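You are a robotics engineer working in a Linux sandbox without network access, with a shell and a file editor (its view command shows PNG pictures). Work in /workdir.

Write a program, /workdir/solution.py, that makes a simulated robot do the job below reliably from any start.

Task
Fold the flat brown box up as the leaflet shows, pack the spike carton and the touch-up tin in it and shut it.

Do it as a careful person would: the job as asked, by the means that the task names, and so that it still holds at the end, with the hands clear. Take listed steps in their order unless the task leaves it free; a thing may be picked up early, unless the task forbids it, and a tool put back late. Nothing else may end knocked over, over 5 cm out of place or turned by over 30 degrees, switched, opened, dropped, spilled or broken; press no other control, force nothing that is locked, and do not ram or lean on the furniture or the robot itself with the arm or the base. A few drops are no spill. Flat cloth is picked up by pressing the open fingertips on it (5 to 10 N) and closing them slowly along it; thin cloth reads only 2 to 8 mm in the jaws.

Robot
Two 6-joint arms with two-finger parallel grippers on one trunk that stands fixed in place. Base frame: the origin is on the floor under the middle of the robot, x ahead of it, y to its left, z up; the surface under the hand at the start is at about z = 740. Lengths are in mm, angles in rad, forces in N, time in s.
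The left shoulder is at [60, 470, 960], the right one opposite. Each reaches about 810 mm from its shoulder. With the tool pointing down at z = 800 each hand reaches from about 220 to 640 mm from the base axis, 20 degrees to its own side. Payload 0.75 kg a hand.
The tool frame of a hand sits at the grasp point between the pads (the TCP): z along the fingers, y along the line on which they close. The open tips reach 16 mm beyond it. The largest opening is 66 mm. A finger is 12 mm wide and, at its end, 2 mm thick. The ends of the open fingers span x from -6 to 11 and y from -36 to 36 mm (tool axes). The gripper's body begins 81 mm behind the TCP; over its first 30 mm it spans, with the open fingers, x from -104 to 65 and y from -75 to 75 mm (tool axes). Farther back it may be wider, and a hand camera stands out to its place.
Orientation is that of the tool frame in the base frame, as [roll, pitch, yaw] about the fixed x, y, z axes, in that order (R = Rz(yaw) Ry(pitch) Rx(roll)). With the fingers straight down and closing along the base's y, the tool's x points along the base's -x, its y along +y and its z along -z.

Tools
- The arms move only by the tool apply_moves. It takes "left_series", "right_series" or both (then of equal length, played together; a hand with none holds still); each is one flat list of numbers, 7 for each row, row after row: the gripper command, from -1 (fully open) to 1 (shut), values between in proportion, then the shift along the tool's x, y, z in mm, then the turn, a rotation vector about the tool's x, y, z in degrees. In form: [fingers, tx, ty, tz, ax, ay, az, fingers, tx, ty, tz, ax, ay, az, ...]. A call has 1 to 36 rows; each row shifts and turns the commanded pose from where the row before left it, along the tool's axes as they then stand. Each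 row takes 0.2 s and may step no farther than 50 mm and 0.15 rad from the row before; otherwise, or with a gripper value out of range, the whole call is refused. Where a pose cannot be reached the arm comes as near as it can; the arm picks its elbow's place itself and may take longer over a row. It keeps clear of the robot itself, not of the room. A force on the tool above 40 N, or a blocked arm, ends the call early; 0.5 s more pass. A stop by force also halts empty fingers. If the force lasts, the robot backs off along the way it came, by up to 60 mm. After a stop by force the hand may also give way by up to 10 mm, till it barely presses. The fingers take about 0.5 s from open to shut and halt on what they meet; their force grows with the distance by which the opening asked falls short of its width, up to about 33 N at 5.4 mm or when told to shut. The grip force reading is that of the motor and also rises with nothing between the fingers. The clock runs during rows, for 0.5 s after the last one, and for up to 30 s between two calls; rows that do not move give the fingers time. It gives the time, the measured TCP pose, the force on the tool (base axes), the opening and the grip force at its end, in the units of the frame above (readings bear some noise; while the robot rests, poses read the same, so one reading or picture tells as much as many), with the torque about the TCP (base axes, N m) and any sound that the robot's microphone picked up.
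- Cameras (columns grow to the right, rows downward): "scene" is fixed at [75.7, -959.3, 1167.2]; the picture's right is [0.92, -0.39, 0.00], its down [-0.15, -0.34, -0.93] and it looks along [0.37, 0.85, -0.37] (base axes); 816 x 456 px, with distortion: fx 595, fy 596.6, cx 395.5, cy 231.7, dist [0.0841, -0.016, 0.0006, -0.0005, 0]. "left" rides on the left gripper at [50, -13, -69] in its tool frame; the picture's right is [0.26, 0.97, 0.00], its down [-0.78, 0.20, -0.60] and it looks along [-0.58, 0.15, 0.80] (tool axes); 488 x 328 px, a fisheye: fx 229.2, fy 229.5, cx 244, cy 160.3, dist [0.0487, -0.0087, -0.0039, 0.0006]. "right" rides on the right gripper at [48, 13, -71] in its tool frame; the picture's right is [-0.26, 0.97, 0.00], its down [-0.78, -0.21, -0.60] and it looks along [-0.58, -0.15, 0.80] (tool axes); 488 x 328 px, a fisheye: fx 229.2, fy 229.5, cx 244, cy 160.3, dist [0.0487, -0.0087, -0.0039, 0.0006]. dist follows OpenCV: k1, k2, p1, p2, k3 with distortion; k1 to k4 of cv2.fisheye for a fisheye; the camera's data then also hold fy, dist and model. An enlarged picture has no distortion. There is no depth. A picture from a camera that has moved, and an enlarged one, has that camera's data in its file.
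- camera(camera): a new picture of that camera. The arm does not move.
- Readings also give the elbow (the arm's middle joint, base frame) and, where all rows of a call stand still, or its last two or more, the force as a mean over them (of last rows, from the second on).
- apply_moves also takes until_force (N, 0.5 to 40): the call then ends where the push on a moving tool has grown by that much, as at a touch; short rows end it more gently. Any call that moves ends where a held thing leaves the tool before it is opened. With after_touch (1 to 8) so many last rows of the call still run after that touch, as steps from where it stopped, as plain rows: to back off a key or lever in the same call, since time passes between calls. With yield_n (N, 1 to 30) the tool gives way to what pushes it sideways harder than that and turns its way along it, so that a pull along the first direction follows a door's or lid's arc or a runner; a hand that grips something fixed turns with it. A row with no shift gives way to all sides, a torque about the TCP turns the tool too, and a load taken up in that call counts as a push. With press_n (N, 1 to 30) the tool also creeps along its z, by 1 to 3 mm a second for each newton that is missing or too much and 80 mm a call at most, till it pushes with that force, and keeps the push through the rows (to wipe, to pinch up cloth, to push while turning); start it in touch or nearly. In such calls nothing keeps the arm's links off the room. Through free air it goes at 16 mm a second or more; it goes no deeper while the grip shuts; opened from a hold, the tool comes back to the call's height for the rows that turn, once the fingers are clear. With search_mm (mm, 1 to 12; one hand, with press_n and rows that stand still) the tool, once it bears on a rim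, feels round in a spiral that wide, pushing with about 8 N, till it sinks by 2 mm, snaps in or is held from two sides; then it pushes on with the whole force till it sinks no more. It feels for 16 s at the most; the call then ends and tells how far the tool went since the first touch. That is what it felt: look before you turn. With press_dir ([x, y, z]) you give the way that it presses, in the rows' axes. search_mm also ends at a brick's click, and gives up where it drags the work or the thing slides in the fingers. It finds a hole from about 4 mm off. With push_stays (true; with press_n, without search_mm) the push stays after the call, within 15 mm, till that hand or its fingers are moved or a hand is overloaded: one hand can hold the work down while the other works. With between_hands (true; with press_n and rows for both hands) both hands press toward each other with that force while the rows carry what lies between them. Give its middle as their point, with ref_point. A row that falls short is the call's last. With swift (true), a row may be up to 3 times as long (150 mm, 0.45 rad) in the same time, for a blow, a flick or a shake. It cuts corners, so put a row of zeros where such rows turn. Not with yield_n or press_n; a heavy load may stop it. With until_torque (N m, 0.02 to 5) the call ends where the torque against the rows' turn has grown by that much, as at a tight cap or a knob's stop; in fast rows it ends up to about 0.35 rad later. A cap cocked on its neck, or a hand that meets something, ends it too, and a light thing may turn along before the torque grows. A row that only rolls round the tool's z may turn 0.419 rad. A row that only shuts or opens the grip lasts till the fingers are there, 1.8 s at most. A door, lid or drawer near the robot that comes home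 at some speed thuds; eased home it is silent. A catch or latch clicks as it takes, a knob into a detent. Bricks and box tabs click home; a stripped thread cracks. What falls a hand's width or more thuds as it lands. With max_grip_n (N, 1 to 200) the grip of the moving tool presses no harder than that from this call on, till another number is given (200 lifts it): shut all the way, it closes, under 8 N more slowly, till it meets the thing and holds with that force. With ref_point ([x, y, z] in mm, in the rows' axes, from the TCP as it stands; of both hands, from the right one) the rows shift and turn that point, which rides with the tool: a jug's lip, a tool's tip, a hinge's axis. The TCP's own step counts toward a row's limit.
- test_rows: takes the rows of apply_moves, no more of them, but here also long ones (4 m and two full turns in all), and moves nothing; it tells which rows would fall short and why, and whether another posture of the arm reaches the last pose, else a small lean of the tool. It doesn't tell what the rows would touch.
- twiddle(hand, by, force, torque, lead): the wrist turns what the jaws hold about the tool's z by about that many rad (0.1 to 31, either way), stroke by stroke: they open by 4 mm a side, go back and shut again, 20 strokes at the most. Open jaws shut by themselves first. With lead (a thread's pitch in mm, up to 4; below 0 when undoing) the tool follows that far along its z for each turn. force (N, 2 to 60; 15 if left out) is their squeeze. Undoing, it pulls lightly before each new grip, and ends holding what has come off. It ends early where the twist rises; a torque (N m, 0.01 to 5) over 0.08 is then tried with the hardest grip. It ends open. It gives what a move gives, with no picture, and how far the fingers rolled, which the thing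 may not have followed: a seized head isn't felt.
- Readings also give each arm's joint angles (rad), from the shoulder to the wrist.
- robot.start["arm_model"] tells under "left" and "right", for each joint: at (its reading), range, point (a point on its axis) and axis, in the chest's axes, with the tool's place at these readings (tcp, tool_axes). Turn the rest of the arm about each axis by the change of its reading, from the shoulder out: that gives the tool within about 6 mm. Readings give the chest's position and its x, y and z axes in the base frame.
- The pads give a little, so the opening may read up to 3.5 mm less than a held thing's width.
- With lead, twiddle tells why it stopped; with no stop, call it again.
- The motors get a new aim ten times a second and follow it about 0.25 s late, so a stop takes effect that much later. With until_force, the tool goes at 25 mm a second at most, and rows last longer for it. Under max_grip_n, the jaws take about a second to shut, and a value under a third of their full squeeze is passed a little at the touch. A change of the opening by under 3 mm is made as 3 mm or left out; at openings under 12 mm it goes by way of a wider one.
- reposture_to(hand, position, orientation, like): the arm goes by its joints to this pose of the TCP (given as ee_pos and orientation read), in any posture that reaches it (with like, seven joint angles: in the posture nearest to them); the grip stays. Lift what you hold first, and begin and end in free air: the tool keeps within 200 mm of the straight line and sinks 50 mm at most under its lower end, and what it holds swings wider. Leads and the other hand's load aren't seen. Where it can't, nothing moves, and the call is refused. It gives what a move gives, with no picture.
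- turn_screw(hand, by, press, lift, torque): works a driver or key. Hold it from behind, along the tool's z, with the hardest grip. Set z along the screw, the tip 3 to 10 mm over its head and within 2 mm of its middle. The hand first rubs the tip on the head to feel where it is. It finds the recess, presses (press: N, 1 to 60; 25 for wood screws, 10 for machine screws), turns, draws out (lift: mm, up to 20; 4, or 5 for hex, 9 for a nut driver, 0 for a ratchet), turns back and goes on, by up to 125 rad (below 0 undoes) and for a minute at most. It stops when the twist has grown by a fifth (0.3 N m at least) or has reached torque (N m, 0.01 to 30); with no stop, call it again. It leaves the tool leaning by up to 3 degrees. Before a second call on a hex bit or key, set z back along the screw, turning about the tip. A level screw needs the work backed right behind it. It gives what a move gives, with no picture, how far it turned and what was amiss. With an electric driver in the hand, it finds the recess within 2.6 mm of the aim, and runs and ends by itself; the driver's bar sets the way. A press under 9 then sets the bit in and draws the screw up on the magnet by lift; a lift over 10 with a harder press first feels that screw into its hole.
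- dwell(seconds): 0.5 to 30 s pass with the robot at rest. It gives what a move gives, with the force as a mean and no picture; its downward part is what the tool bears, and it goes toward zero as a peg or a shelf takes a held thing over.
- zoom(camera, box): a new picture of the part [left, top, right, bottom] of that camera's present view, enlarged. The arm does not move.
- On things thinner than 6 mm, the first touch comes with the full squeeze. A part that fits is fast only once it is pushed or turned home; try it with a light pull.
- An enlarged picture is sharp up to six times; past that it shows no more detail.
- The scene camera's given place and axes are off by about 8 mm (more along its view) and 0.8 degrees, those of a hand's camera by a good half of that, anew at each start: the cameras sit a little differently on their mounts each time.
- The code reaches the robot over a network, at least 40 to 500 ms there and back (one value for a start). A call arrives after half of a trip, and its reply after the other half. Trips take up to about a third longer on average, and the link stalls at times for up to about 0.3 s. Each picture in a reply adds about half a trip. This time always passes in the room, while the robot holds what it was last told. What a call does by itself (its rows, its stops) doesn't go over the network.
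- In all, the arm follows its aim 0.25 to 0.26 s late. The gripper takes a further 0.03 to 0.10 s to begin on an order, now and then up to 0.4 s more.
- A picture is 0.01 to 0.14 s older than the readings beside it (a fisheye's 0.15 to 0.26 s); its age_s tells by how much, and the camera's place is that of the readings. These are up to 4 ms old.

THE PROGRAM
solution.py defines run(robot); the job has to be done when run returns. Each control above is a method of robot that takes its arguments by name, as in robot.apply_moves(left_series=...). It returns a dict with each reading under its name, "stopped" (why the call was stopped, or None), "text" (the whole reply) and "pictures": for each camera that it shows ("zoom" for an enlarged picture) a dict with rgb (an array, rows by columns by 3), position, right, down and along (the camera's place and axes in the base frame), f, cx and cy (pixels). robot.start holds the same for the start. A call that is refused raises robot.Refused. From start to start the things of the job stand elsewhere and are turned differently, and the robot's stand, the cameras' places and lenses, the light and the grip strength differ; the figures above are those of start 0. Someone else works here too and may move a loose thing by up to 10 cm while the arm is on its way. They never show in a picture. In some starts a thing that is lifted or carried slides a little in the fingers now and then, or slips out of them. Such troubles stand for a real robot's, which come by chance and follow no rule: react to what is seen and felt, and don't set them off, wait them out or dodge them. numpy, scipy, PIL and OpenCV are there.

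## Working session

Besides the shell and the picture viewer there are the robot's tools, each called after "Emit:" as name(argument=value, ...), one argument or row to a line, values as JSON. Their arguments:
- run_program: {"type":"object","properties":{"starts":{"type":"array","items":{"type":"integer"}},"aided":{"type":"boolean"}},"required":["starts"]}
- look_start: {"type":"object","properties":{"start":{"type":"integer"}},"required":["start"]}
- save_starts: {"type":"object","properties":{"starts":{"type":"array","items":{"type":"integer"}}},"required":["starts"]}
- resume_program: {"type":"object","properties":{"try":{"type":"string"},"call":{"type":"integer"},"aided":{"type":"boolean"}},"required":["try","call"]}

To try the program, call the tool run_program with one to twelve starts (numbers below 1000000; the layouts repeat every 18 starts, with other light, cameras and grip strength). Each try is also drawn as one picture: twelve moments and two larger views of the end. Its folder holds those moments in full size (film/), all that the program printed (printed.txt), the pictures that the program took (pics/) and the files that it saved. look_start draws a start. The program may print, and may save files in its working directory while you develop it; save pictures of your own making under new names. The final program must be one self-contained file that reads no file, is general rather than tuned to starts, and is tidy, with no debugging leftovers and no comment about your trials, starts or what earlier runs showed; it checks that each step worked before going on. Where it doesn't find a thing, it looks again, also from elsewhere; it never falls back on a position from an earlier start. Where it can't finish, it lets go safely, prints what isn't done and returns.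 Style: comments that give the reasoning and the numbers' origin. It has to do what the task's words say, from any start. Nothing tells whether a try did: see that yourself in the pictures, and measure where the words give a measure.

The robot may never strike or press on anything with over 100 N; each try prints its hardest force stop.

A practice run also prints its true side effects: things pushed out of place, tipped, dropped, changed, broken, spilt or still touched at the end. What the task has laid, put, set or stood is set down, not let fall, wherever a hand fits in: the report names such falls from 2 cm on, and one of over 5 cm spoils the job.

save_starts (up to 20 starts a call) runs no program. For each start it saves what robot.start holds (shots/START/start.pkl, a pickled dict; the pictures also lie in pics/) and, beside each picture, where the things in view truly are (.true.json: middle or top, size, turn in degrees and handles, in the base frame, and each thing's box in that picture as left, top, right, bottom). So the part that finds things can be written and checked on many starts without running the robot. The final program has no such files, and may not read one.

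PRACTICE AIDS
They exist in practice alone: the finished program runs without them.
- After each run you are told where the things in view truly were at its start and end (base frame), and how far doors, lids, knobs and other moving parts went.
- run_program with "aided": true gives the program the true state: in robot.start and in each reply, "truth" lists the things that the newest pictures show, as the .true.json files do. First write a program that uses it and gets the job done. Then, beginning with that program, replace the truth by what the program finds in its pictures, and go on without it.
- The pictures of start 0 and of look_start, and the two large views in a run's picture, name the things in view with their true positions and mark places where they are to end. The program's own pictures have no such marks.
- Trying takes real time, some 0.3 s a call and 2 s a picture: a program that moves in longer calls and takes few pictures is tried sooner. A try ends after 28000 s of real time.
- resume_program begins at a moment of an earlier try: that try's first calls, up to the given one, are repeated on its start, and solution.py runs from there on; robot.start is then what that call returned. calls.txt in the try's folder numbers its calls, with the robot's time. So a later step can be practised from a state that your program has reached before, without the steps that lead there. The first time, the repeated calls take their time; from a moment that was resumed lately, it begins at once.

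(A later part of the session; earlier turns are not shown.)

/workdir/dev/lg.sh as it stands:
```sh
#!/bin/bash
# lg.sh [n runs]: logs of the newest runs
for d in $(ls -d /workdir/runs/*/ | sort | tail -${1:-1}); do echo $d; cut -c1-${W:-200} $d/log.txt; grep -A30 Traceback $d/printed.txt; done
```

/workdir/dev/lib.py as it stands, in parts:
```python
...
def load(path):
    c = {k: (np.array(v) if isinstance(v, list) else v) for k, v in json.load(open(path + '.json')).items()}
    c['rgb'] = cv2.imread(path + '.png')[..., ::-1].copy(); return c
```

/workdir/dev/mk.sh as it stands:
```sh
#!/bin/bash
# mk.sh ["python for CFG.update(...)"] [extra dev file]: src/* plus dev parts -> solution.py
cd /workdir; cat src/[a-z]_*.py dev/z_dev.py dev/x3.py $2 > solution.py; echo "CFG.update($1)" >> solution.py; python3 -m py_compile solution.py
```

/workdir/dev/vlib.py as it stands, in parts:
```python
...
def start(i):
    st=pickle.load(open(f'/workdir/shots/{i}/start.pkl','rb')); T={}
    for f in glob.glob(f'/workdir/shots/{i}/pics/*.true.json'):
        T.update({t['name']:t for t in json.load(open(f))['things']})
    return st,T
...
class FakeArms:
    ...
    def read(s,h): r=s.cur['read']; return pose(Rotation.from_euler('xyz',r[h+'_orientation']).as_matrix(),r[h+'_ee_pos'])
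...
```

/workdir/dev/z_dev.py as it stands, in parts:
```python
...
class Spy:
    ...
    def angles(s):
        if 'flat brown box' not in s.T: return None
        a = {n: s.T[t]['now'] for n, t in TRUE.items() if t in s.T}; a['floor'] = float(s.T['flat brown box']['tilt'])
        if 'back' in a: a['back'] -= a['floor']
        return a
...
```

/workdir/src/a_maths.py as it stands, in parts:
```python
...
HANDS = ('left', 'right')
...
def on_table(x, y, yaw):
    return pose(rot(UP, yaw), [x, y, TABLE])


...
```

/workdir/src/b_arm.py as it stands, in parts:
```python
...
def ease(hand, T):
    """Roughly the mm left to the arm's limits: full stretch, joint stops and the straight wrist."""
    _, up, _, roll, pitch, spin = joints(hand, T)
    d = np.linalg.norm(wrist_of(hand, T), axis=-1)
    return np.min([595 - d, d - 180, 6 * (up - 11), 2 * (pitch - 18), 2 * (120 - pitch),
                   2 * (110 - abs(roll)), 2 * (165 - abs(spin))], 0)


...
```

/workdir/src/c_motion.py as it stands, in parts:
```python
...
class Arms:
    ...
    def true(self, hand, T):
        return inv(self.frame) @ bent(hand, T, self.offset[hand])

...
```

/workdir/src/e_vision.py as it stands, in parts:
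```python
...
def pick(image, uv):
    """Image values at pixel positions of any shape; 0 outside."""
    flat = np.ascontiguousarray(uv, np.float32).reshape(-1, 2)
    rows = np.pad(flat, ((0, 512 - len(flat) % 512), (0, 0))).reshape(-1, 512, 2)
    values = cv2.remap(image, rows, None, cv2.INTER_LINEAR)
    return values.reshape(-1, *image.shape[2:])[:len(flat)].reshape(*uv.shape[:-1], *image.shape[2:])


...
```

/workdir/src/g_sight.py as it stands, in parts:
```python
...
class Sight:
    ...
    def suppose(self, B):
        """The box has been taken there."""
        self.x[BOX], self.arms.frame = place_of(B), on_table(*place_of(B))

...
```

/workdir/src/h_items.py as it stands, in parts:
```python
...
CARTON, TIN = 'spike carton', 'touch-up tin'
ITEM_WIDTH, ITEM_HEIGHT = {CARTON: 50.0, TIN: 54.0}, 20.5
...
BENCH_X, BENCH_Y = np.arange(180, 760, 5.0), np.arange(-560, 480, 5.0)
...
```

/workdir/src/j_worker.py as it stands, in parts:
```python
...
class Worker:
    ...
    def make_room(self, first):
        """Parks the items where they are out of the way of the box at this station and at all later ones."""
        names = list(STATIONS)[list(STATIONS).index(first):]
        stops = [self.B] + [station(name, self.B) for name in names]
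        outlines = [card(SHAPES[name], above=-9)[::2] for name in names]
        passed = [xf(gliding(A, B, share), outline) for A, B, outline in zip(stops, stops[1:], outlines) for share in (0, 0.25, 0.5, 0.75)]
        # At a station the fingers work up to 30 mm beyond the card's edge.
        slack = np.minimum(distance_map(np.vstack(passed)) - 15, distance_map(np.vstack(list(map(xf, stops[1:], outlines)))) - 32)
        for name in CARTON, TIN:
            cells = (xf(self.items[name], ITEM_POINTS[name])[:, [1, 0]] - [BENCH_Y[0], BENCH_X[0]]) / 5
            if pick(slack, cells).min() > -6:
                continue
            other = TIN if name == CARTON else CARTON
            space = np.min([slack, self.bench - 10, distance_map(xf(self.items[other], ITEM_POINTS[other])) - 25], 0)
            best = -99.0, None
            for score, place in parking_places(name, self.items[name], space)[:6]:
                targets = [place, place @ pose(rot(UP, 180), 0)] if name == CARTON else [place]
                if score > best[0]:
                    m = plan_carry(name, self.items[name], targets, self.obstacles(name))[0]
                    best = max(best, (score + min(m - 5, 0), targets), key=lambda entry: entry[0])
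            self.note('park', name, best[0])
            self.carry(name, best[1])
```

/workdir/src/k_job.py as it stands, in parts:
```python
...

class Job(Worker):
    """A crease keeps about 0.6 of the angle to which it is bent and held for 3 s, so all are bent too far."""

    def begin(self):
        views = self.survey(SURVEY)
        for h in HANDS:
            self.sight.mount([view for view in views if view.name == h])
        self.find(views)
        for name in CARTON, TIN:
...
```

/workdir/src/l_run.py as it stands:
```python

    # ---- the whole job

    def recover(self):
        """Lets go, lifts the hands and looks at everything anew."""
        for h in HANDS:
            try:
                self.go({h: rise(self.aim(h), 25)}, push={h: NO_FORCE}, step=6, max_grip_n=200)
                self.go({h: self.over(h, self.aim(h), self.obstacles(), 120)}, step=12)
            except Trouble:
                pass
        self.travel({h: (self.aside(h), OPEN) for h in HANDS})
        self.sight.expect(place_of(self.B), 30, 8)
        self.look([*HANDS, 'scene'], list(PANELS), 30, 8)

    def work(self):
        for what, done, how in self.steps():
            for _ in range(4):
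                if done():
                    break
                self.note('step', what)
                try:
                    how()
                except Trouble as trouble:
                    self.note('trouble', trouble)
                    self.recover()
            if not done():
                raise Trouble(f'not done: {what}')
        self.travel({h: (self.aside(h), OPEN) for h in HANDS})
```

```bash
cd /workdir; cat > dev/dry2.py <<'EOF'
"""Dry run of the whole job with a perfect robot: planner margins and python errors. dry2.py START [v]"""
import sys, glob, pickle, time, json, traceback
for f_ in sorted(glob.glob('/workdir/src/[a-z]_*.py')): pass
exec(compile(''.join(open(f).read() for f in sorted(glob.glob('/workdir/src/[a-z]_*.py'))), '/tmp/all.py', 'exec'))
open('/tmp/all.py','w').write(''.join(open(f).read() for f in sorted(glob.glob('/workdir/src/[a-z]_*.py'))))
def I(v): return '(' + ','.join('%d' % round(float(k)) for k in v) + ')'
class Fake:
    def __init__(s, st): s.start = st; s.r = dict(st); s.n = 0; s.rows = 0
    def apply_moves(s, **k):
        s.n += 1; s.rows += len(k.get('left_series') or k['right_series']) // 7
        r = dict(s.r, text='', stopped=None)
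        for h in HANDS:
            T = s.J.arms.goal[h]; r[h + '_ee_pos'] = T[:3, 3]; r[h + '_orientation'] = Rotation.from_matrix(T[:3, :3]).as_euler('xyz')
            r[h + '_gripper_width'] = s.J.held if s.J.held and s.J.arms.opening[h] == 0 else s.J.arms.opening[h]
        s.r = r; return r
class Dry(Job):
    held = 0; out = []; worst = 99
    def look(s, *a, **k): pass
    def see_item(s, name, hand, within): s.held = ITEM_WIDTH[name] - 1; return 0
    def note(s, what, *w):
        if what == 'step':
            if s.worst < 3: s.out.append('EASE%.0f' % s.worst)
            s.worst = 99; s.out.append('\n  ' + w[0] + ':' if V else '| ' + w[0] + ':')
        elif what == 'travel' and w[0] < 5: s.out.append('TRAVEL%.0f' % w[0])
        elif what == 'plan': s.out.append('%.0f' % w[0])
        elif what == 'slide': s.out.append('slide%.0f%s' % (w[0], '' if len(w[2]) == 2 else '(1)'))
        elif what == 'park': s.out.append('park %s %.0f' % (w[0][-3:], w[1]))
        elif what == 'carry': s.out.append('carry%.0f%s%s' % (w[1], w[2][0], I(w[3])))
        elif what == 'trouble': s.out.append('TROUBLE %s' % w[0]); raise SystemExit(' '.join(s.out))
    def fold(s, name, *a, **k):
        Job.fold(s, name, *a, **k); s.angles[name] = 62 if name == 'flap' else 93 if 'side' in name else 100
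        if 'side' in name: s.angles.update({e + name[-1]: -45 for e in ('front ear', 'back ear')})
    def ear(s, name): Job.ear(s, name); s.angles[name] = 80
    def front(s): Job.front(s); s.angles.update(front=90, top=80, inner=100)
    def lock(s): Job.lock(s); s.arms.heard += 'click'; s.angles.update(top=95, inner=85)
    def tip_tray(s): Job.tip_tray(s); s.angles.update(top=80, inner=100)
V = len(sys.argv) > 2
for i in map(int, sys.argv[1].split(',')):
    st = pickle.load(open(f'/workdir/shots/{i}/start.pkl', 'rb')); T = {}
    for f in glob.glob(f'/workdir/shots/{i}/pics/*.true.json'): T.update({t['name']: t for t in json.load(open(f))['things']})
    R = Fake(st); J = R.J = Dry(R); J.out = []; t = time.time()
    send = J.arms.send
    def spy(commands, pressing, options, send=send, J=J):
        for row in commands:
            for h, (P, _) in row.items(): J.worst = min(J.worst, ease(h, P))
        send(commands, pressing, options)
    J.arms.send = spy
    b = T['flat brown box']; J.sight.suppose(on_table(*b['centre'][:2], b['yaw']))
    J.items = {n: on_table(*T[n]['centre'][:2], T[n]['yaw']) for n in (CARTON, TIN)}
    x, y = np.meshgrid(BENCH_X, BENCH_Y, indexing='ij'); end = {13: 180, 17: 190, 8: 190}.get(i, 330)
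    end = max(end, max(P[1, 3] for P in J.items.values()) + 45)
    free = (x > 215) & (x < 660) & (y < end) & ((y > -390) | (x < 480)) & (y > -520)
    J.bench = np.float32(5 * distance_transform_edt(np.pad(free, 1))[1:-1, 1:-1])
    try: J.work()
    except SystemExit: pass
    except Exception: traceback.print_exc()
    print(i, ' '.join(J.out), '\n   calls', R.n, 'rows', R.rows, 'cpu %.0f' % (time.time() - t), flush=True)
EOF
python3 dev/dry2.py 3 v
```

```text
3 
  near side: 17 
  far side: slide35 13 
  back ear+: 20 
  back ear-: 23 
  front ear+: 9 
  front ear-: slide33 17 
  front wall: 10 
  tabs: 30 
  back wall: slide34 23 
  wing+: 8 
  wing-: 11 
  flap: 23 
  lid up: 
  tabs again: 34 
  spike carton: 9 carry9l(374,3,-90) 
  touch-up tin: park ton 8 carry10l(375,165,-180) 20 carry20l(435,3,-30) 
  lid shut: park tin 8 carry20l(485,165,150) 29 
   calls 335 rows 2812 cpu 14
```

```bash
cd /workdir; python3 - <<'EOF'
import re
p='src/j_worker.py'; s=open(p).read()
s=s.replace("            if pick(slack, cells).min() > -6:\n","            if pick(slack, cells).min() > -6 or self.angles['back'] > 10:\n")
open(p,'w').write(s)
EOF
(python3 dev/dry2.py 0,1,2,3,4,5,6,7,8 > /tmp/d1.txt 2>&1 & python3 dev/dry2.py 9,10,11,12,13,14,15,16,17 > /tmp/d2.txt 2>&1; wait); cat /tmp/d1.txt /tmp/d2.txt | sed -e 's/ side//g; s/back ear/be/g; s/front ear/fe/g; s/spike //; s/touch-up //; s/front wall/FW/; s/back wall/BW/; s/tabs again/t2/; s/| //g'
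```

```text
0 near: park ton 8 carry23l(555,195,90) park tin 8 carry23l(260,255,0) slide32 17 far: slide35 13 be+: 20 be-: 23 fe+: 9 fe-: slide33 17 FW: 15 tabs: 30 BW: slide34 23 wing+: 8 wing-: 11 flap: 23 lid up: t2: 34 carton: 12 carry12l(374,3,90) tin: 18 carry18l(435,3,0) lid shut: 32 
   calls 342 rows 2928 cpu 16
1 near: park ton 8 carry20l(595,265,90) park tin -12 carry10l(195,210,0) slide28 17 far: park tin -1 carry8l(595,155,120) slide35 13 be-: 9 be+: slide35 29 fe-: 17 fe+: 17 FW: 15 tabs: 30 BW: slide34 23 wing-: 8 wing+: 8 flap: 23 lid up: t2: 34 carton: 9 carry9l(374,-3,90) tin: 14 carry14l(435,-3,180) lid shut: 32 
   calls 349 rows 2963 cpu 17
2 near: park ton 6 carry21l(595,265,90) park tin -0 carry21l(595,155,0) slide35 17 far: slide35 13 be-: 9 be+: slide35 29 fe-: 17 fe+: 17 FW: 15 tabs: 30 BW: slide34 23 wing-: 8 wing+: 8 flap: 23 lid up: t2: 34 carton: 9 carry9l(374,-3,90) tin: 14 carry14l(435,-3,180) lid shut: 32 
   calls 340 rows 2862 cpu 17
3 near: 17 far: slide35 13 be+: 20 be-: 23 fe+: 9 fe-: slide33 17 FW: 10 tabs: 30 BW: slide34 23 wing+: 8 wing-: 11 flap: 23 lid up: t2: 34 carton: 9 carry9l(374,3,-90) tin: 19 carry19l(435,3,0) lid shut: 32 
   calls 315 rows 2704 cpu 14
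4 near: park tin -2 carry24l(555,300,0) 20 far: slide35 13 be-: 9 be+: slide35 29 fe-: 17 fe+: 17 FW: 15 tabs: 30 BW: slide34 23 wing-: 8 wing+: 11 flap: 23 lid up: t2: 34 carton: 5 carry5l(374,-3,90) tin: 16 carry16l(435,-3,150) lid shut: 32 
   calls 323 rows 2759 cpu 14
5 near: park ton 8 carry23l(405,270,0) slide32 17 far: slide35 13 be+: 20 be-: 23 fe+: 9 fe-: slide33 17 FW: 8 tabs: 30 BW: slide34 23 wing+: 8 wing-: 11 flap: 23 lid up: t2: 34 carton: 10 carry10l(374,3,-90) tin: 15 carry15l(435,3,180) lid shut: 32 
   calls 332 rows 2811 cpu 14
6 near: park ton -0 carry14l(595,160,90) 18 far: slide35 13 be-: 9 be+: slide35 29 fe-: 17 fe+: 17 FW: 15 tabs: 30 BW: slide34 23 wing-: 8 wing+: 8 flap: 23 lid up: t2: 34 carton: 6 carry6l(426,-3,90) tin: 17 carry17l(365,-3,180) lid shut: 32 
   calls 324 rows 2804 cpu 16
7 near: park ton 9 carry24l(555,195,90) park tin 8 carry24l(335,270,30) 25 far: slide5 13 be+: 20 be-: 23 fe+: 9 fe-: slide33 17 FW: 15 tabs: 30 BW: slide34 23 wing+: 8 wing-: 11 flap: 23 lid up: t2: 34 carton: 12 carry12l(374,3,90) tin: 19 carry19l(435,3,0) lid shut: 32 
   calls 333 rows 2814 cpu 16
8 near: park ton -1 carry4l(595,125,90) park tin -12 carry10l(195,210,0) slide32 17 far: park tin -10 carry10l(195,210,0) slide35 13 be-: park tin -10 carry10l(195,210,0) 9 be+: park tin -10 carry10l(195,210,0) slide35 29 fe-: park tin -10 carry10l(195,210,0) 17 fe+: park tin -10 carry10l(195,210,0) 17 FW: park tin -10 carry10l(195,210,0) 15 tabs: park tin -10 carry10l(195,210,0) 30 BW: slide34 23 wing-: 8 wing+: 8 flap: 23 lid up: t2: 34 carton: 2 carry2l(426,-3,90) tin: 3 carry3l(365,-3,60) lid shut: 32 
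   calls 409 rows 3434 cpu 23
9 near: park ton 9 carry24l(410,270,0) park tin 8 carry23l(260,255,0) 13 far: slide34 13 be+: 20 be-: 23 fe+: 9 fe-: slide33 17 FW: 8 tabs: 30 BW: slide34 23 wing+: 8 wing-: 11 flap: 23 lid up: t2: 34 carton: 10 carry10l(374,3,90) tin: 18 carry18l(435,3,0) lid shut: 32 
   calls 334 rows 2878 cpu 15
10 near: park ton 5 carry21l(595,265,90) park tin 1 carry20l(600,155,120) slide24 17 far: slide35 13 be-: 9 be+: slide35 29 fe-: 17 fe+: 17 FW: 15 tabs: 30 BW: slide34 23 wing-: 8 wing+: 8 flap: 23 lid up: t2: 34 carton: 9 carry9l(374,-3,90) tin: 15 carry15l(435,-3,0) lid shut: 32 
   calls 340 rows 2866 cpu 16
11 near: park ton 7 carry21l(595,265,90) park tin 1 carry21l(595,155,120) slide35 17 far: slide35 13 be-: 9 be+: slide35 29 fe-: 17 fe+: 17 FW: 15 tabs: 30 BW: slide34 23 wing-: 8 wing+: 8 flap: 23 lid up: t2: 34 carton: 9 carry9l(374,-3,90) tin: 14 carry14l(435,-3,180) lid shut: 32 
   calls 340 rows 2893 cpu 17
12 near: park ton 10 carry23l(460,270,0) park tin 10 carry24l(345,270,0) 22 far: slide35 13 be+: 20 be-: 23 fe+: 9 fe-: slide33 17 FW: 12 tabs: 30 BW: slide34 23 wing+: 8 wing-: 11 flap: 23 lid up: t2: 34 carton: 10 carry10l(374,3,90) tin: 19 carry19l(435,3,0) lid shut: 32 
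   calls 334 rows 2826 cpu 14
13 near: park ton -0 carry19l(590,110,-60) park tin -12 carry24l(380,250,0) slide-2(1) 14 far: park ton -11 carry19l(555,190,0) park tin -10 carry24l(380,250,0) slide23 13 be+: park ton 4 carry20l(555,115,-90) park tin -8 carry12l(560,5,-30) 20 be-: 23 fe+: 9 fe-: slide33 17 FW: 15 tabs: 30 BW: slide34 23 wing+: 8 wing-: 11 flap: 23 lid up: t2: 34 carton: 9 carry9l(374,3,-90) tin: 5 carry5l(435,3,150) lid shut: 32 
   calls 376 rows 3091 cpu 16
14 near: park tin 9 carry24l(420,270,0) 8 far: slide34 13 be+: 20 be-: 23 fe+: 9 fe-: slide33 17 FW: 15 tabs: 30 BW: slide34 23 wing+: 8 wing-: 11 flap: 23 lid up: t2: 34 carton: 10 carry10l(374,3,90) tin: 19 carry19l(435,3,0) lid shut: 32 
   calls 324 rows 2756 cpu 14
15 near: park ton 9 carry23l(365,270,0) park tin 6 carry24l(555,190,0) 11 EASE-7 far: slide-2(1) slide-2(1) slide-2(1) -15 TROUBLE out of reach 
   calls 64 rows 417 cpu 3
16 near: park ton 5 carry22l(595,265,-90) park tin 2 carry21l(595,155,0) slide23 17 far: slide35 13 be-: 9 be+: slide35 29 fe-: 17 fe+: 17 FW: 15 tabs: 30 BW: slide34 23 wing-: 8 wing+: 8 flap: 23 lid up: t2: 34 carton: 9 carry9l(374,-3,-90) tin: 14 carry14l(435,-3,180) lid shut: 32 
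   calls 340 rows 2917 cpu 17
17 near: park ton 1 carry4l(585,120,-60) park tin -12 carry20l(235,120,0) slide-2(1) slide33 17 far: park tin -10 carry20l(235,120,0) slide35 13 be+: park tin -7 carry16l(555,10,120) 20 be-: 23 fe+: 9 fe-: slide33 17 FW: 15 tabs: 30 BW: slide34 23 wing+: 8 wing-: 11 flap: 23 lid up: t2: 34 carton: 8 carry8l(374,3,-90) tin: 2 carry2l(435,3,150) lid shut: 32 
   calls 366 rows 3074 cpu 21
```

```bash
cd /workdir; dev/mk.sh "stop='front wall'"
```

```text
(no output)
```

Emit:
run_program(
  starts=[3],
  aided=true,
)

```text
start 3: the program ran to its end; ended at 314 s after 143 calls; force stops 0; side effects: none; picture: runs/071_start3/film.png
truly, at the start (base frame, mm): flat brown box middle [442.0, 9.0, 742.0], turned -164.0 degrees; spike carton middle [620.0, 271.0, 750.0], turned 24.0 degrees; flat brown box inside top [442.0, 8.0, 743.0], turned -164.0 degrees; touch-up tin middle [347.0, 264.0, 750.0], turned 120.0 degrees; flat brown box right side middle [333.0, -23.0, 742.0], turned to -0.0 degrees (shut 90.0, open 0.0); flat brown box right front ear middle [303.0, 81.0, 742.0], turned to -0.0 degrees (shut 90.0, open 0.0); flat brown box right back ear middle [364.0, -126.0, 742.0], turned to -0.0 degrees (shut 90.0, open 0.0); flat brown box inner wall middle [395.0, 170.0, 742.0], turned to 0.0 degrees (shut 90.0, open 0.0); flat brown box wall top middle [403.0, 142.0, 742.0], turned to -0.0 degrees (shut 90.0, open 0.0); flat brown box front wall middle [411.0, 113.0, 742.0], turned to 0.0 degrees (shut 90.0, open 0.0); flat brown box back wall middle [473.0, -94.0, 742.0], turned to -0.1 degrees (shut 90.0, open 0.0); flat brown box right lid wing middle [404.0, -225.0, 741.0], turned to -0.0 degrees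 (shut 90.0, open 0.0); flat brown box left front ear middle [520.0, 144.0, 742.0], turned to -0.0 degrees (shut 90.0, open 0.0); flat brown box left side middle [551.0, 41.0, 742.0], turned to -0.0 degrees (shut 90.0, open 0.0); flat brown box lid middle [502.0, -193.0, 741.0], turned to 0.1 degrees (shut 90.0, open 0.0); flat brown box left back ear middle [581.0, -62.0, 742.0], turned to -0.0 degrees (shut 90.0, open 0.0)
truly, at the end (base frame, mm): flat brown box middle [370.0, 3.0, 741.0], turned -178.0 degrees; spike carton middle [620.0, 271.0, 750.0], turned 24.0 degrees; flat brown box inside top [370.0, 2.0, 743.0], turned -178.0 degrees; touch-up tin middle [347.0, 264.0, 750.0], turned 120.0 degrees; flat brown box left front ear middle [425.0, 89.0, 769.0], turned to 80.3 degrees (shut 90.0, open 0.0); flat brown box right back ear middle [315.0, -81.0, 768.0], turned to 81.8 degrees (shut 90.0, open 0.0); flat brown box left back ear middle [431.0, -78.0, 769.0], turned to 79.8 degrees (shut 90.0, open 0.0); flat brown box back wall middle [374.0, -105.0, 742.0], turned to 0.1 degrees (shut 90.0, open 0.0); flat brown box left side middle [457.0, 7.0, 768.0], turned to 89.0 degrees (shut 90.0, open 0.0); flat brown box front wall middle [366.0, 111.0, 742.0], turned to 0.1 degrees (shut 90.0, open 0.0); flat brown box wall top middle [364.0, 141.0, 742.0], turned to 1.0 degrees (shut 90.0, open 0.0); flat brown box right front ear middle [309.0, 84.0, 768.0], turned to 80.9 degrees (shut 90.0, open 0.0); flat brown box right side middle [283.0, 0.0, 768.0], turned to 89.3 degrees (shut 90.0, open 0.0); flat brown box inner wall middle [363.0, 171.0, 742.0], turned to 0.0 degrees (shut 90.0, open 0.0); flat brown box lid middle [378.0, -208.0, 742.0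], turned to -0.1 degrees (shut 90.0, open 0.0); flat brown box right lid wing middle [276.0, -215.0, 742.0], turned to 0.4 degrees (shut 90.0, open 0.0)
truly, parts that move: flat brown box right side turns from 90 (shut) to 0 (open) degrees: -0 at the start, -0 to 160.7 on the way, 89.3 at the end; flat brown box right front ear turns from 90 (shut) to 0 (open) degrees: -0 at the start, -77.1 to 139.6 on the way, 80.9 at the end; flat brown box right back ear turns from 90 (shut) to 0 (open) degrees: -0 at the start, -77.1 to 141.6 on the way, 81.8 at the end; flat brown box inner wall turns from 90 (shut) to 0 (open) degrees: 0 at the start, 0 to 0 on the way, 0 at the end; flat brown box wall top turns from 90 (shut) to 0 (open) degrees: -0 at the start, -0 to 1.1 on the way, 1 at the end; flat brown box front wall turns from 90 (shut) to 0 (open) degrees: 0 at the start, -0.1 to 1.1 on the way, 0.1 at the end; flat brown box back wall turns from 90 (shut) to 0 (open) degrees: -0.1 at the start, -0.7 to 1 on the way, 0.1 at the end; flat brown box right lid wing turns from 90 (shut) to 0 (open) degrees: -0 at the start, -0 to 0.4 on the way, 0.4 at the end
```

```bash
cd /workdir; dev/lg.sh
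```

```text
/workdir/runs/071_start3/
begin (442,12,-163) {'ton': '(618,272,26)', 'tin': '(347,265,0)'} | box(442,9,-164) ton(620,271,750,24,0) tin(347,264,750,0,0)

10 ==== near side  t=10 real=22
10 plan m=18 right along(86,36) side0 flip1 | 
12 look r 1.00/124 err(0,2,1) d(0,1,0) | 
16 level -1.0 | box(441,11,-164)d(0,-2,0)
17 edge R(107,46,6)(0,12,0) w66 f(14,8,5) | 
18 push R(105,47,6)(0,13,0) w66 f(25,7,3) | box(443,11,-163)d(-2,1,1)
19 lifted R(72,47,57)(-15,13,15) w66 f(7,0,4) | S+=68
22 set R(117,33,10)(0,-1,-2) w66 f(4,4,3) | S+=33
24 over R(45,38,35)(-3,4,2) w25 f(3,0,8) | S+=136 fe+=-2 be+=-2
25 pressed R(45,39,32)(-2,5,1) w24 f(4,1,13) | S+=141 fe+=-12 be+=-12
26 pressed R(39,39,21)(-3,5,1) w24 f(7,-1,20) | S+=161 fe+=-77 be+=-77
34 look rs 1.00/139,0.96/207 err(0,1,0) d(-2,-2,0) | S+=93 fe+=-40 be+=-40

34 ==== far side  t=71 real=125
34 slide 35.0 (357,-105,-176) {'left': -110, 'right': 170} | 
36 look l 1.00/135 err(0,2,0) d(0,-1,0) | 
46 look ls 0.98/132,1.00/221 err(1,2,1) d(-6,-7,2) | box(361,-98,-175)d(110,80,-12)
46 plan m=13 right along(-86,36) side24 flip-1 | 
48 look r 1.00/74 err(0,2,1) d(1,0,0) | 
52 level 4.1 | 
53 edge R(-109,35,14)(-2,4,0) w66 f(-15,-2,4) | 
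54 push R(-108,35,16)(-3,4,3) w66 f(-25,-1,-3) | S-=4
55 lifted R(-87,34,57)(1,3,8) w66 f(-15,2,2) | S-=55
58 set R(-121,31,20)(-3,-1,2) w66 f(-2,0,2) | S-=25
60 over R(-48,31,42)(1,-3,3) w25 f(4,3,7) | S-=136 fe-=-2 be-=-2
61 pressed R(-44,31,38)(3,-3,1) w24 f(-8,-2,12) | S-=143 fe-=-17 be-=-17
62 pressed R(-38,31,26)(4,-3,1) w23 f(-8,-1,19) | S-=161 fe-=-79 be-=-79
70 look rs 0.99/109,1.00/231 err(1,1,1) d(-2,-2,0) | S-=95 fe-=-43 be-=-43 box(362,-96,-175)d(-1,-2,0)

70 ==== back ear+  t=151 real=260
70 plan m=20 right | 
73 look r 0.99/134 err(0,1,1) d(1,0,0) | 
77 grip R(93,111,25)(3,-1,1) w2 f(7,6,14) | S+=91 be+=-2 box(359,-97,-176)d(3,1,-1)
79 over R(66,45,25)(3,-7,1) w2 f(3,-1,6) | be+=142
86 look rs 1.00/156,1.00/226 err(0,1,0) d(2,1,-2) | be+=82

86 ==== back ear-  t=190 real=315
86 plan m=23 right | 
88 look r 1.00/165 err(0,0,0) d(0,0,0) | 
92 grip R(-90,112,20)(0,0,-4) w2 f(-10,-6,-1) | S-=90 be-=-5
94 over R(-59,52,20)(3,0,-4) w2 f(5,2,-1) | S-=86 be-=138 box(357,-98,-178)d(2,1,-2)
101 look rs 1.00/96,1.00/218 err(0,0,0) d(3,0,-2) | S-=88 be-=80

101 ==== front ear+  t=224 real=369
101 slide 35.0 (372,2,180) {'left': -110, 'right': 170} | 
103 look l 0.96/128 err(0,1,0) d(0,-1,0) | 
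113 look ls 0.99/140,1.00/245 err(-1,1,1) d(2,4,1) | box(371,-2,-180)d(-17,-95,-2)
113 plan m=15 left | 
115 look l 1.00/93 err(-1,1,1) d(1,0,0) | 
119 grip L(93,-113,23)(3,0,-1) w2 f(5,-6,-1) | fe+=-4 box(368,0,-178)d(3,-2,2)
121 over L(65,-52,22)(3,0,-2) w2 f(3,-5,4) | fe+=140
128 look ls 0.99/109,1.00/242 err(-1,0,0) d(1,-2,1) | fe+=81 box(370,1,-178)d(-2,-1,0)

128 ==== front ear-  t=280 real=475
128 plan m=17 left | 
130 look l 1.00/174 err(0,0,0) d(-1,0,0) | 
134 grip L(-90,-115,18)(0,-3,-6) w2 f(-9,8,-1) | S-=90 fe-=-6
136 over L(-62,-55,20)(0,-3,-4) w2 f(5,-8,0) | fe-=138 box(370,3,-178)d(0,-2,0)
143 look ls 1.00/74,1.00/236 err(-1,1,1) d(0,-3,1) | fe-=80
143 STOP front wall
end n=143 t=313 real=529
```

```bash
cd /workdir; sed -i 's/for _ in range(4):\n                if done/XX/' src/l_run.py; python3 - <<'EOF'
p='/workdir/src/l_run.py'; s=open(p).read()
s=s.replace("for _ in range(4):\n                if done():","for _ in range(TRIES):\n                if done():")
open(p,'w').write(s)
p='/workdir/src/k_job.py'; s=open(p).read()
s=s.replace("class Job(Worker):","TRIES = 2\n\n\nclass Job(Worker):")
open(p,'w').write(s)
EOF
dev/mk.sh ""
```

```text
(no output)
```

Emit:
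run_program(
  starts=[3,2,14],
  aided=true,
)

```text
start 3: the program ran to its end; ended at 510 s after 246 calls; force stops 0; side effects: none; picture: runs/072_start3/film.png
truly, at the start (base frame, mm): flat brown box middle [442.0, 9.0, 742.0], turned -164.0 degrees; spike carton middle [620.0, 271.0, 750.0], turned 24.0 degrees; flat brown box inside top [442.0, 8.0, 743.0], turned -164.0 degrees; touch-up tin middle [347.0, 264.0, 750.0], turned 120.0 degrees; flat brown box right side middle [333.0, -23.0, 742.0], turned to -0.0 degrees (shut 90.0, open 0.0); flat brown box right front ear middle [303.0, 81.0, 742.0], turned to -0.0 degrees (shut 90.0, open 0.0); flat brown box right back ear middle [364.0, -126.0, 742.0], turned to -0.0 degrees (shut 90.0, open 0.0); flat brown box inner wall middle [395.0, 170.0, 742.0], turned to 0.0 degrees (shut 90.0, open 0.0); flat brown box wall top middle [403.0, 142.0, 742.0], turned to -0.0 degrees (shut 90.0, open 0.0); flat brown box front wall middle [411.0, 113.0, 742.0], turned to 0.0 degrees (shut 90.0, open 0.0); flat brown box back wall middle [473.0, -94.0, 742.0], turned to -0.1 degrees (shut 90.0, open 0.0); flat brown box right lid wing middle [404.0, -225.0, 741.0], turned to -0.0 degrees (shut 90.0, open 0.0); flat brown box left front ear middle [520.0, 144.0, 742.0], turned to -0.0 degrees (shut 90.0, open 0.0); flat brown box left side middle [551.0, 41.0, 742.0], turned to -0.0 degrees (shut 90.0, open 0.0); flat brown box lid middle [502.0, -193.0, 741.0], turned to 0.1 degrees (shut 90.0, open 0.0); flat brown box left back ear middle [581.0, -62.0, 742.0], turned to -0.0 degrees (shut 90.0, open 0.0)
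truly, at the end (base frame, mm): flat brown box middle [371.0, 2.0, 741.0], turned -179.0 degrees; spike carton middle [620.0, 271.0, 750.0], turned 24.0 degrees; flat brown box inside top [371.0, 1.0, 743.0], turned -179.0 degrees; touch-up tin middle [347.0, 264.0, 750.0], turned 120.0 degrees; flat brown box left front ear middle [428.0, 87.0, 769.0], turned to 80.0 degrees (shut 90.0, open 0.0); flat brown box left back ear middle [431.0, -80.0, 769.0], turned to 78.6 degrees (shut 90.0, open 0.0); flat brown box right back ear middle [315.0, -81.0, 768.0], turned to 81.6 degrees (shut 90.0, open 0.0); flat brown box right front ear middle [312.0, 84.0, 768.0], turned to 80.9 degrees (shut 90.0, open 0.0); flat brown box left side middle [458.0, 4.0, 768.0], turned to 88.6 degrees (shut 90.0, open 0.0); flat brown box front wall middle [369.0, 111.0, 742.0], turned to 0.2 degrees (shut 90.0, open 0.0); flat brown box right side middle [285.0, 1.0, 768.0], turned to 89.7 degrees (shut 90.0, open 0.0); flat brown box wall top middle [369.0, 141.0, 742.0], turned to 2.4 degrees (shut 90.0, open 0.0); flat brown box back wall middle [373.0, -106.0, 742.0], turned to 0.1 degrees (shut 90.0, open 0.0); flat brown box inner wall middle [368.0, 170.0, 742.0], turned to -1.5 degrees (shut 90.0, open 0.0); flat brown box lid middle [375.0, -209.0, 742.0], turned to -0.1 degrees (shut 90.0, open 0.0); flat brown box left lid wing middle [478.0, -210.0, 742.0], turned to 0.3 degrees (shut 90.0, open 0.0)
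truly, parts that move: flat brown box right side turns from 90 (shut) to 0 (open) degrees: -0 at the start, -0 to 160.5 on the way, 89.7 at the end; flat brown box right front ear turns from 90 (shut) to 0 (open) degrees: -0 at the start, -76.6 to 139.8 on the way, 80.9 at the end; flat brown box right back ear turns from 90 (shut) to 0 (open) degrees: -0 at the start, -76.6 to 141.6 on the way, 81.6 at the end; flat brown box inner wall turns from 90 (shut) to 0 (open) degrees: 0 at the start, -1.6 to 0 on the way, -1.5 at the end; flat brown box wall top turns from 90 (shut) to 0 (open) degrees: -0 at the start, -0 to 2.4 on the way, 2.4 at the end; flat brown box front wall turns from 90 (shut) to 0 (open) degrees: 0 at the start, -0.1 to 1 on the way, 0.2 at the end; flat brown box back wall turns from 90 (shut) to 0 (open) degrees: -0.1 at the start, -0.9 to 0.9 on the way, 0.1 at the end; flat brown box right lid wing turns from 90 (shut) to 0 (open) degrees: -0 at the start, -0 to 0.4 on the way, 0.4 at the end

start 2: the program ran to its end; ended at 547 s after 281 calls; force stops 1, the hardest at 40 N; side effects: none; picture: runs/072_start2/film.png
truly, at the start (base frame, mm): flat brown box middle [415.0, -198.0, 741.0], turned 19.0 degrees; spike carton middle [338.0, 221.0, 750.0], turned -23.0 degrees; flat brown box inside top [415.0, -197.0, 743.0], turned 19.0 degrees; touch-up tin middle [308.0, 45.0, 753.0], turned 28.0 degrees; flat brown box lid flap middle [317.0, 95.0, 741.0], turned to 0.0 degrees (shut 90.0, open 0.0); flat brown box left side middle [308.0, -234.0, 741.0], turned to 0.0 degrees (shut 90.0, open 0.0); flat brown box lid middle [348.0, 2.0, 741.0], turned to -0.0 degrees (shut 90.0, open 0.0); flat brown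 box right lid wing middle [444.0, 38.0, 741.0], turned to 0.0 degrees (shut 90.0, open 0.0); flat brown box left back ear middle [274.0, -132.0, 741.0], turned to 0.0 degrees (shut 90.0, open 0.0); flat brown box left front ear middle [342.0, -336.0, 741.0], turned to 0.0 degrees (shut 90.0, open 0.0); flat brown box back wall middle [381.0, -96.0, 741.0], turned to -0.0 degrees (shut 90.0, open 0.0); flat brown box front wall middle [450.0, -301.0, 741.0], turned to 0.0 degrees (shut 90.0, open 0.0); flat brown box left lid wing middle [250.0, -27.0, 741.0], turned to 0.0 degrees (shut 90.0, open 0.0); flat brown box wall top middle [459.0, -329.0, 741.0], turned to 0.0 degrees (shut 90.0, open 0.0); flat brown box right side middle [523.0, -162.0, 742.0], turned to -0.0 degrees (shut 90.0, open 0.0); flat brown box inner wall middle [469.0, -357.0, 741.0], turned to 0.0 degrees (shut 90.0, open 0.0)
truly, at the end (base frame, mm): flat brown box middle [370.0, -22.0, 741.0], turned 3.0 degrees; spike carton middle [601.0, 224.0, 750.0], turned 89.0 degrees; flat brown box inside top [369.0, -20.0, 743.0], turned 3.0 degrees; touch-up tin middle [594.0, 117.0, 750.0], turned -32.0 degrees; flat brown box right front ear middle [431.0, -102.0, 769.0], turned to 79.6 degrees (shut 90.0, open 0.0); flat brown box right back ear middle [424.0, 64.0, 769.0], turned to 79.7 degrees (shut 90.0, open 0.0); flat brown box left back ear middle [309.0, 58.0, 768.0], turned to 81.2 degrees (shut 90.0, open 0.0); flat brown box left front ear middle [316.0, -108.0, 768.0], turned to 79.1 degrees (shut 90.0, open 0.0); flat brown box right side middle [456.0, -18.0, 768.0], turned to 88.8 degrees (shut 90.0, open 0.0); flat brown box left side middle [283.0, -25.0, 768.0], turned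 to 90.7 degrees (shut 90.0, open 0.0); flat brown box front wall middle [374.0, -130.0, 742.0], turned to 0.0 degrees (shut 90.0, open 0.0); flat brown box wall top middle [376.0, -160.0, 742.0], turned to 0.0 degrees (shut 90.0, open 0.0); flat brown box back wall middle [365.0, 87.0, 741.0], turned to -0.0 degrees (shut 90.0, open 0.0); flat brown box inner wall middle [377.0, -189.0, 742.0], turned to -0.0 degrees (shut 90.0, open 0.0); flat brown box lid middle [360.0, 189.0, 741.0], turned to -0.0 degrees (shut 90.0, open 0.0); flat brown box right lid wing middle [462.0, 197.0, 742.0], turned to 0.3 degrees (shut 90.0, open 0.0)
truly, parts that move: flat brown box lid flap turns from 90 (shut) to 0 (open) degrees: 0 at the start, 0 to 0.3 on the way, 0.2 at the end; flat brown box left side turns from 90 (shut) to 0 (open) degrees: 0 at the start, 0 to 160.7 on the way, 90.7 at the end; flat brown box lid turns from 90 (shut) to 0 (open) degrees: -0 at the start, -0.4 to 0.3 on the way, -0 at the end; flat brown box right lid wing turns from 90 (shut) to 0 (open) degrees: 0 at the start, 0 to 0.4 on the way, 0.3 at the end; flat brown box left back ear turns from 90 (shut) to 0 (open) degrees: 0 at the start, -77.1 to 141.5 on the way, 81.2 at the end; flat brown box left front ear turns from 90 (shut) to 0 (open) degrees: 0 at the start, -77.1 to 136.9 on the way, 79.1 at the end; flat brown box back wall turns from 90 (shut) to 0 (open) degrees: -0 at the start, -0.7 to 1.2 on the way, -0 at the end; flat brown box front wall turns from 90 (shut) to 0 (open) degrees: 0 at the start, 0 to 1.2 on the way, 0 at the end

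start 14: the program ran to its end; ended at 478 s after 246 calls; force stops 0; side effects: none; picture: runs/072_start14/film.png
truly, at the start (base frame, mm): flat brown box middle [418.0, -67.0, 742.0], turned 175.0 degrees; spike carton middle [605.0, 207.0, 750.0], turned 147.0 degrees; flat brown box inside top [418.0, -69.0, 743.0], turned 175.0 degrees; touch-up tin middle [421.0, 228.0, 750.0], turned -140.0 degrees; flat brown box right side middle [306.0, -57.0, 742.0], turned to -0.0 degrees (shut 90.0, open 0.0); flat brown box right back ear middle [296.0, -164.0, 742.0], turned to -0.0 degrees (shut 90.0, open 0.0); flat brown box back wall middle [409.0, -175.0, 742.0], turned to -0.1 degrees (shut 90.0, open 0.0); flat brown box inner wall middle [433.0, 100.0, 742.0], turned to 0.0 degrees (shut 90.0, open 0.0); flat brown box right front ear middle [315.0, 50.0, 742.0], turned to -0.0 degrees (shut 90.0, open 0.0); flat brown box wall top middle [431.0, 70.0, 742.0], turned to -0.0 degrees (shut 90.0, open 0.0); flat brown box front wall middle [428.0, 41.0, 742.0], turned to 0.0 degrees (shut 90.0, open 0.0); flat brown box right lid wing middle [298.0, -272.0, 741.0], turned to -0.0 degrees (shut 90.0, open 0.0); flat brown box lid middle [400.0, -278.0, 741.0], turned to 0.1 degrees (shut 90.0, open 0.0); flat brown box left side middle [531.0, -77.0, 742.0], turned to -0.0 degrees (shut 90.0, open 0.0); flat brown box left back ear middle [522.0, -184.0, 742.0], turned to -0.0 degrees (shut 90.0, open 0.0); flat brown box left front ear middle [541.0, 30.0, 742.0], turned to -0.0 degrees (shut 90.0, open 0.0)
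truly, at the end (base frame, mm): flat brown box middle [373.0, 7.0, 741.0], turned -178.0 degrees; spike carton middle [605.0, 207.0, 750.0], turned 147.0 degrees; flat brown box inside top [373.0, 6.0, 743.0], turned -178.0 degrees; touch-up tin middle [416.0, 277.0, 750.0], turned -140.0 degrees; flat brown box left front ear middle [428.0, 92.0, 768.0], turned to 80.8 degrees (shut 90.0, open 0.0); flat brown box left back ear middle [433.0, -75.0, 768.0], turned to 78.9 degrees (shut 90.0, open 0.0); flat brown box right front ear middle [313.0, 88.0, 768.0], turned to 81.1 degrees (shut 90.0, open 0.0); flat brown box right back ear middle [318.0, -77.0, 768.0], turned to 81.2 degrees (shut 90.0, open 0.0); flat brown box front wall middle [370.0, 116.0, 742.0], turned to 0.5 degrees (shut 90.0, open 0.0); flat brown box left side middle [459.0, 10.0, 768.0], turned to 90.0 degrees (shut 90.0, open 0.0); flat brown box right side middle [286.0, 5.0, 768.0], turned to 89.6 degrees (shut 90.0, open 0.0); flat brown box wall top middle [369.0, 145.0, 742.0], turned to 1.2 degrees (shut 90.0, open 0.0); flat brown box back wall middle [376.0, -101.0, 742.0], turned to 0.1 degrees (shut 90.0, open 0.0); flat brown box inner wall middle [369.0, 175.0, 743.0], turned to 1.1 degrees (shut 90.0, open 0.0); flat brown box lid middle [379.0, -204.0, 742.0], turned to -0.1 degrees (shut 90.0, open 0.0); flat brown box left lid wing middle [481.0, -204.0, 742.0], turned to 0.3 degrees (shut 90.0, open 0.0)
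truly, parts that move: flat brown box right side turns from 90 (shut) to 0 (open) degrees: -0 at the start, -0 to 160.8 on the way, 89.6 at the end; flat brown box right back ear turns from 90 (shut) to 0 (open) degrees: -0 at the start, -77.5 to 141.2 on the way, 81.2 at the end; flat brown box back wall turns from 90 (shut) to 0 (open) degrees: -0.1 at the start, -1.4 to 1 on the way, 0.1 at the end; flat brown box inner wall turns from 90 (shut) to 0 (open) degrees: 0 at the start, -1.2 to 1.2 on the way, 1.1 at the end; flat brown box right front ear turns from 90 (shut) to 0 (open) degrees: -0 at the start, -77.5 to 140.4 on the way, 81.1 at the end; flat brown box wall top turns from 90 (shut) to 0 (open) degrees: -0 at the start, -1.1 to 1.3 on the way, 1.2 at the end; flat brown box front wall turns from 90 (shut) to 0 (open) degrees: 0 at the start, -0.1 to 1.5 on the way, 0.5 at the end; flat brown box right lid wing turns from 90 (shut) to 0 (open) degrees: -0 at the start, -0 to 0.4 on the way, 0.3 at the end
```

```bash
cd /workdir; for d in $(ls -d runs/*/ | sort | tail -3); do echo $d; grep -E "====|trouble|^end|Error|Trouble" $d/log.txt | tr '\n' ';' | sed 's/==== //g; s/  / /g'; echo; done
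```

```text
runs/072_start14/
10 near side t=9 real=34;45 far side t=80 real=176;82 back ear+ t=160 real=319;98 back ear- t=197 real=372;113 front ear+ t=228 real=421;141 front ear- t=281 real=514;156 front wall t=312 real=561;201 front wall t=396 real=659;  raise Trouble(f'not done: {what}');<run_path>.Trouble: not done: front wall;end n=246 t=478 real=786;
runs/072_start2/
10 near side t=10 real=36;68 far side t=125 real=254;105 back ear- t=204 real=382;120 back ear+ t=236 real=439;147 front ear- t=285 real=524;153 trouble stopped in row 3 (left hand): the force on the tool passed its limit at 40 N (the readings are from after the stop); the commanded pose is now the measured one | S-=90 fe-=-6 box(375,-16,2)d(-2,-2,-1);161 front ear- t=309 real=555;176 front ear+ t=342 real=597;191 front wall t=374 real=636;236 front wall t=463 real=765;  raise Trouble(f'not done: {what}');<run_path>.Trouble: not done: front wall;end n=281 t=547 real=894;
runs/072_start3/
10 near side t=10 real=37;34 far side t=71 real=170;70 back ear+ t=152 real=324;86 back ear- t=191 real=385;101 front ear+ t=225 real=444;128 front ear- t=281 real=542;143 front wall t=314 real=583;201 front wall t=421 real=741;  raise Trouble(f'not done: {what}');<run_path>.Trouble: not done: front wall;end n=246 t=509 real=886;
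```

```bash
cd /workdir; for s in 3 2 14; do echo; awk '/==== front wall/{n++} n==1' runs/072_start$s/log.txt | grep -v '^[0-9]* \. .*| $' | cut -c1-170| head -16; done; sed -n '/==== near side/,/==== far side/p' runs/072_start2/log.txt | cut -c1-170; sed -n '/==== front ear-/,/==== front ear+/p' runs/072_start2/log.txt | cut -c1-170 | head -8
```

```text
143 ==== front wall  t=314 real=583
143 slide 34.7 (372,2,180) {'left': -30, 'right': 170} | 
145 look l 1.00/97 err(0,1,1) d(0,1,0) | 
155 look ls 1.00/89,1.00/243 err(0,1,0) d(3,1,1) | box(369,-1,-179)d(-1,1,-1)
155 plan m=8 left along(-10,-82) side0 flip1 | 
158 look l 0.92/79 err(0,2,0) d(0,-1,0) | 
162 level -0.7 | 
164 push L(-8,-161,12)(4,0,0) w66 f(3,-7,9) | 
165 lift L(-2,-131,71)(10,0,-8) w66 f(1,0,-4) | WT=2 IW=-2
167 set L(-15,-185,26)(-3,-8,5) w66 f(-1,1,2) | 
170 . L(-10,-123,37)(2,-2,3) w66 f(2,-1,0) | box(370,1,-179)d(-1,-2,0)
182 back L(-14,-162,54)(-2,-9,2) w50 f(3,-3,3) | 
194 pinch L(-11,-83,4)(1,-8,-1) w0 f(0,0,-4) | 
201 look ls 1.00/62,1.00/224 err(0,2,1) d(-1,-2,0) | 


191 ==== front wall  t=374 real=636
191 plan m=14 right along(0,-82) side-10 flip-1 | 
193 look r 0.86/88 err(-1,3,0) d(0,-1,0) | 
197 level 0.7 | 
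199 push R(1,-162,13)(-3,0,1) w66 f(-2,-8,3) | 
200 lift R(-6,-71,79)(-9,0,-2) w66 f(-2,-2,-2) | 
202 set R(8,-187,29)(4,-10,7) w66 f(1,0,3) | 
217 back R(8,-164,58)(3,-11,5) w50 f(-5,-2,2) | 
229 pinch R(4,-86,9)(2,-10,3) w0 f(2,2,-3) | 
236 look rs 1.00/64,0.90/239 err(0,3,0) d(0,0,0) | 


156 ==== front wall  t=312 real=561
156 plan m=14 left along(0,-82) side0 flip1 | 
158 look l 0.98/66 err(2,-3,0) d(0,0,0) | 
162 level -0.5 | 
164 push L(2,-160,12)(4,0,0) w66 f(4,-8,8) | 
165 lift L(7,-127,75)(8,0,-5) w66 f(-1,1,-3) | 
167 set L(-5,-186,27)(-3,-9,5) w66 f(-1,1,3) | 
182 back L(-4,-161,58)(-2,-9,5) w50 f(3,-2,2) | 
194 pinch L(-3,-82,9)(-1,-7,3) w0 f(-4,5,-3) | 
201 look ls 0.98/49,0.98/304 err(3,-3,0) d(-2,-1,0) | 

10 ==== near side  t=10 real=36
10 park spike carton 3.9 | 
10 carry spike carton 19.6 L(42,326,168)(0,0,-2) w66 f(4,-7,0) (595,225,90) | 
12 item spike carton (333,225,-23) | 
15 grip L(59,426,4)(-1,2,-1) w49 f(-2,3,6) | 
18 down L(311,334,7)(2,0,0) w49 f(-7,5,5) | ton(601,224,751,89,1)
21 item spike carton (597,228,90) | 
21 park touch-up tin -2.4 | 
21 carry touch-up tin 20.5 L(309,335,82)(0,1,-5) w60 f(1,0,-4) (595,120,-30) | 
23 item touch-up tin (309,53,0) | 
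26 grip L(-12,267,9)(3,-1,1) w52 f(0,7,8) | box(415,-199,18)d(0,-1,-1)
29 down L(278,233,6)(2,-2,0) w52 f(-3,3,7) | tin(594,117,751,0,0)
32 item touch-up tin (593,122,0) | 
32 slide 35.0 (415,-50,14) {'right': -30, 'left': 230} | 
34 look r 1.00/91 err(-1,5,1) d(0,0,0) | 
44 look rs 1.00/97,0.97/244 err(-3,5,1) d(1,-16,1) | box(422,-70,14)d(47,121,-4)
44 plan m=22 right along(-86,36) side0 flip1 | 
46 look r 1.00/146 err(-2,6,1) d(1,1,0) | 
50 level 0.7 | box(421,-68,14)d(0,2,0)
51 edge R(-107,33,8)(0,-5,0) w66 f(-9,-2,9) | 
52 push R(-103,32,8)(1,-6,1) w66 f(-23,-4,2) | box(425,-66,15)d(4,1,1)
53 lifted R(-66,31,59)(21,-7,16) w66 f(-7,1,2) | S-=70 box(428,-64,16)d(3,1,1)
56 set R(-118,37,12)(-1,-1,0) w66 f(-4,-3,2) | S-=34
58 over R(-43,35,37)(5,-3,2) w25 f(-1,1,7) | S-=135
59 pressed R(-43,35,33)(3,-3,2) w24 f(-4,1,13) | S-=140 fe-=-10 be-=-10
60 pressed R(-36,35,22)(5,-3,2) w25 f(-9,-1,20) | S-=161 fe-=-77 be-=-77
68 look rs 1.00/136,0.98/241 err(-2,5,1) d(5,5,2) | S-=93 fe-=-40 be-=-40 box(426,-63,16)d(-2,2,0)

68 ==== far side  t=125 real=254
147 ==== front ear-  t=285 real=524
147 plan m=16 right | 
149 look r 1.00/80 err(-2,6,0) d(-1,-1,0) | 
153 trouble stopped in row 3 (left hand): the force on the tool passed its limit at 40 N (the readings are from after the stop); the commanded pose is now the measured on
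161 look lrs 0.71/63,1.00/72,0.85/212 err(-1,3,0) d(-8,-8,0) | S-=77 fe-=-19 box(369,-20,3)d(-6,-4,1)

161 ==== front ear-  t=309 real=555
161 plan m=16 right | 
```

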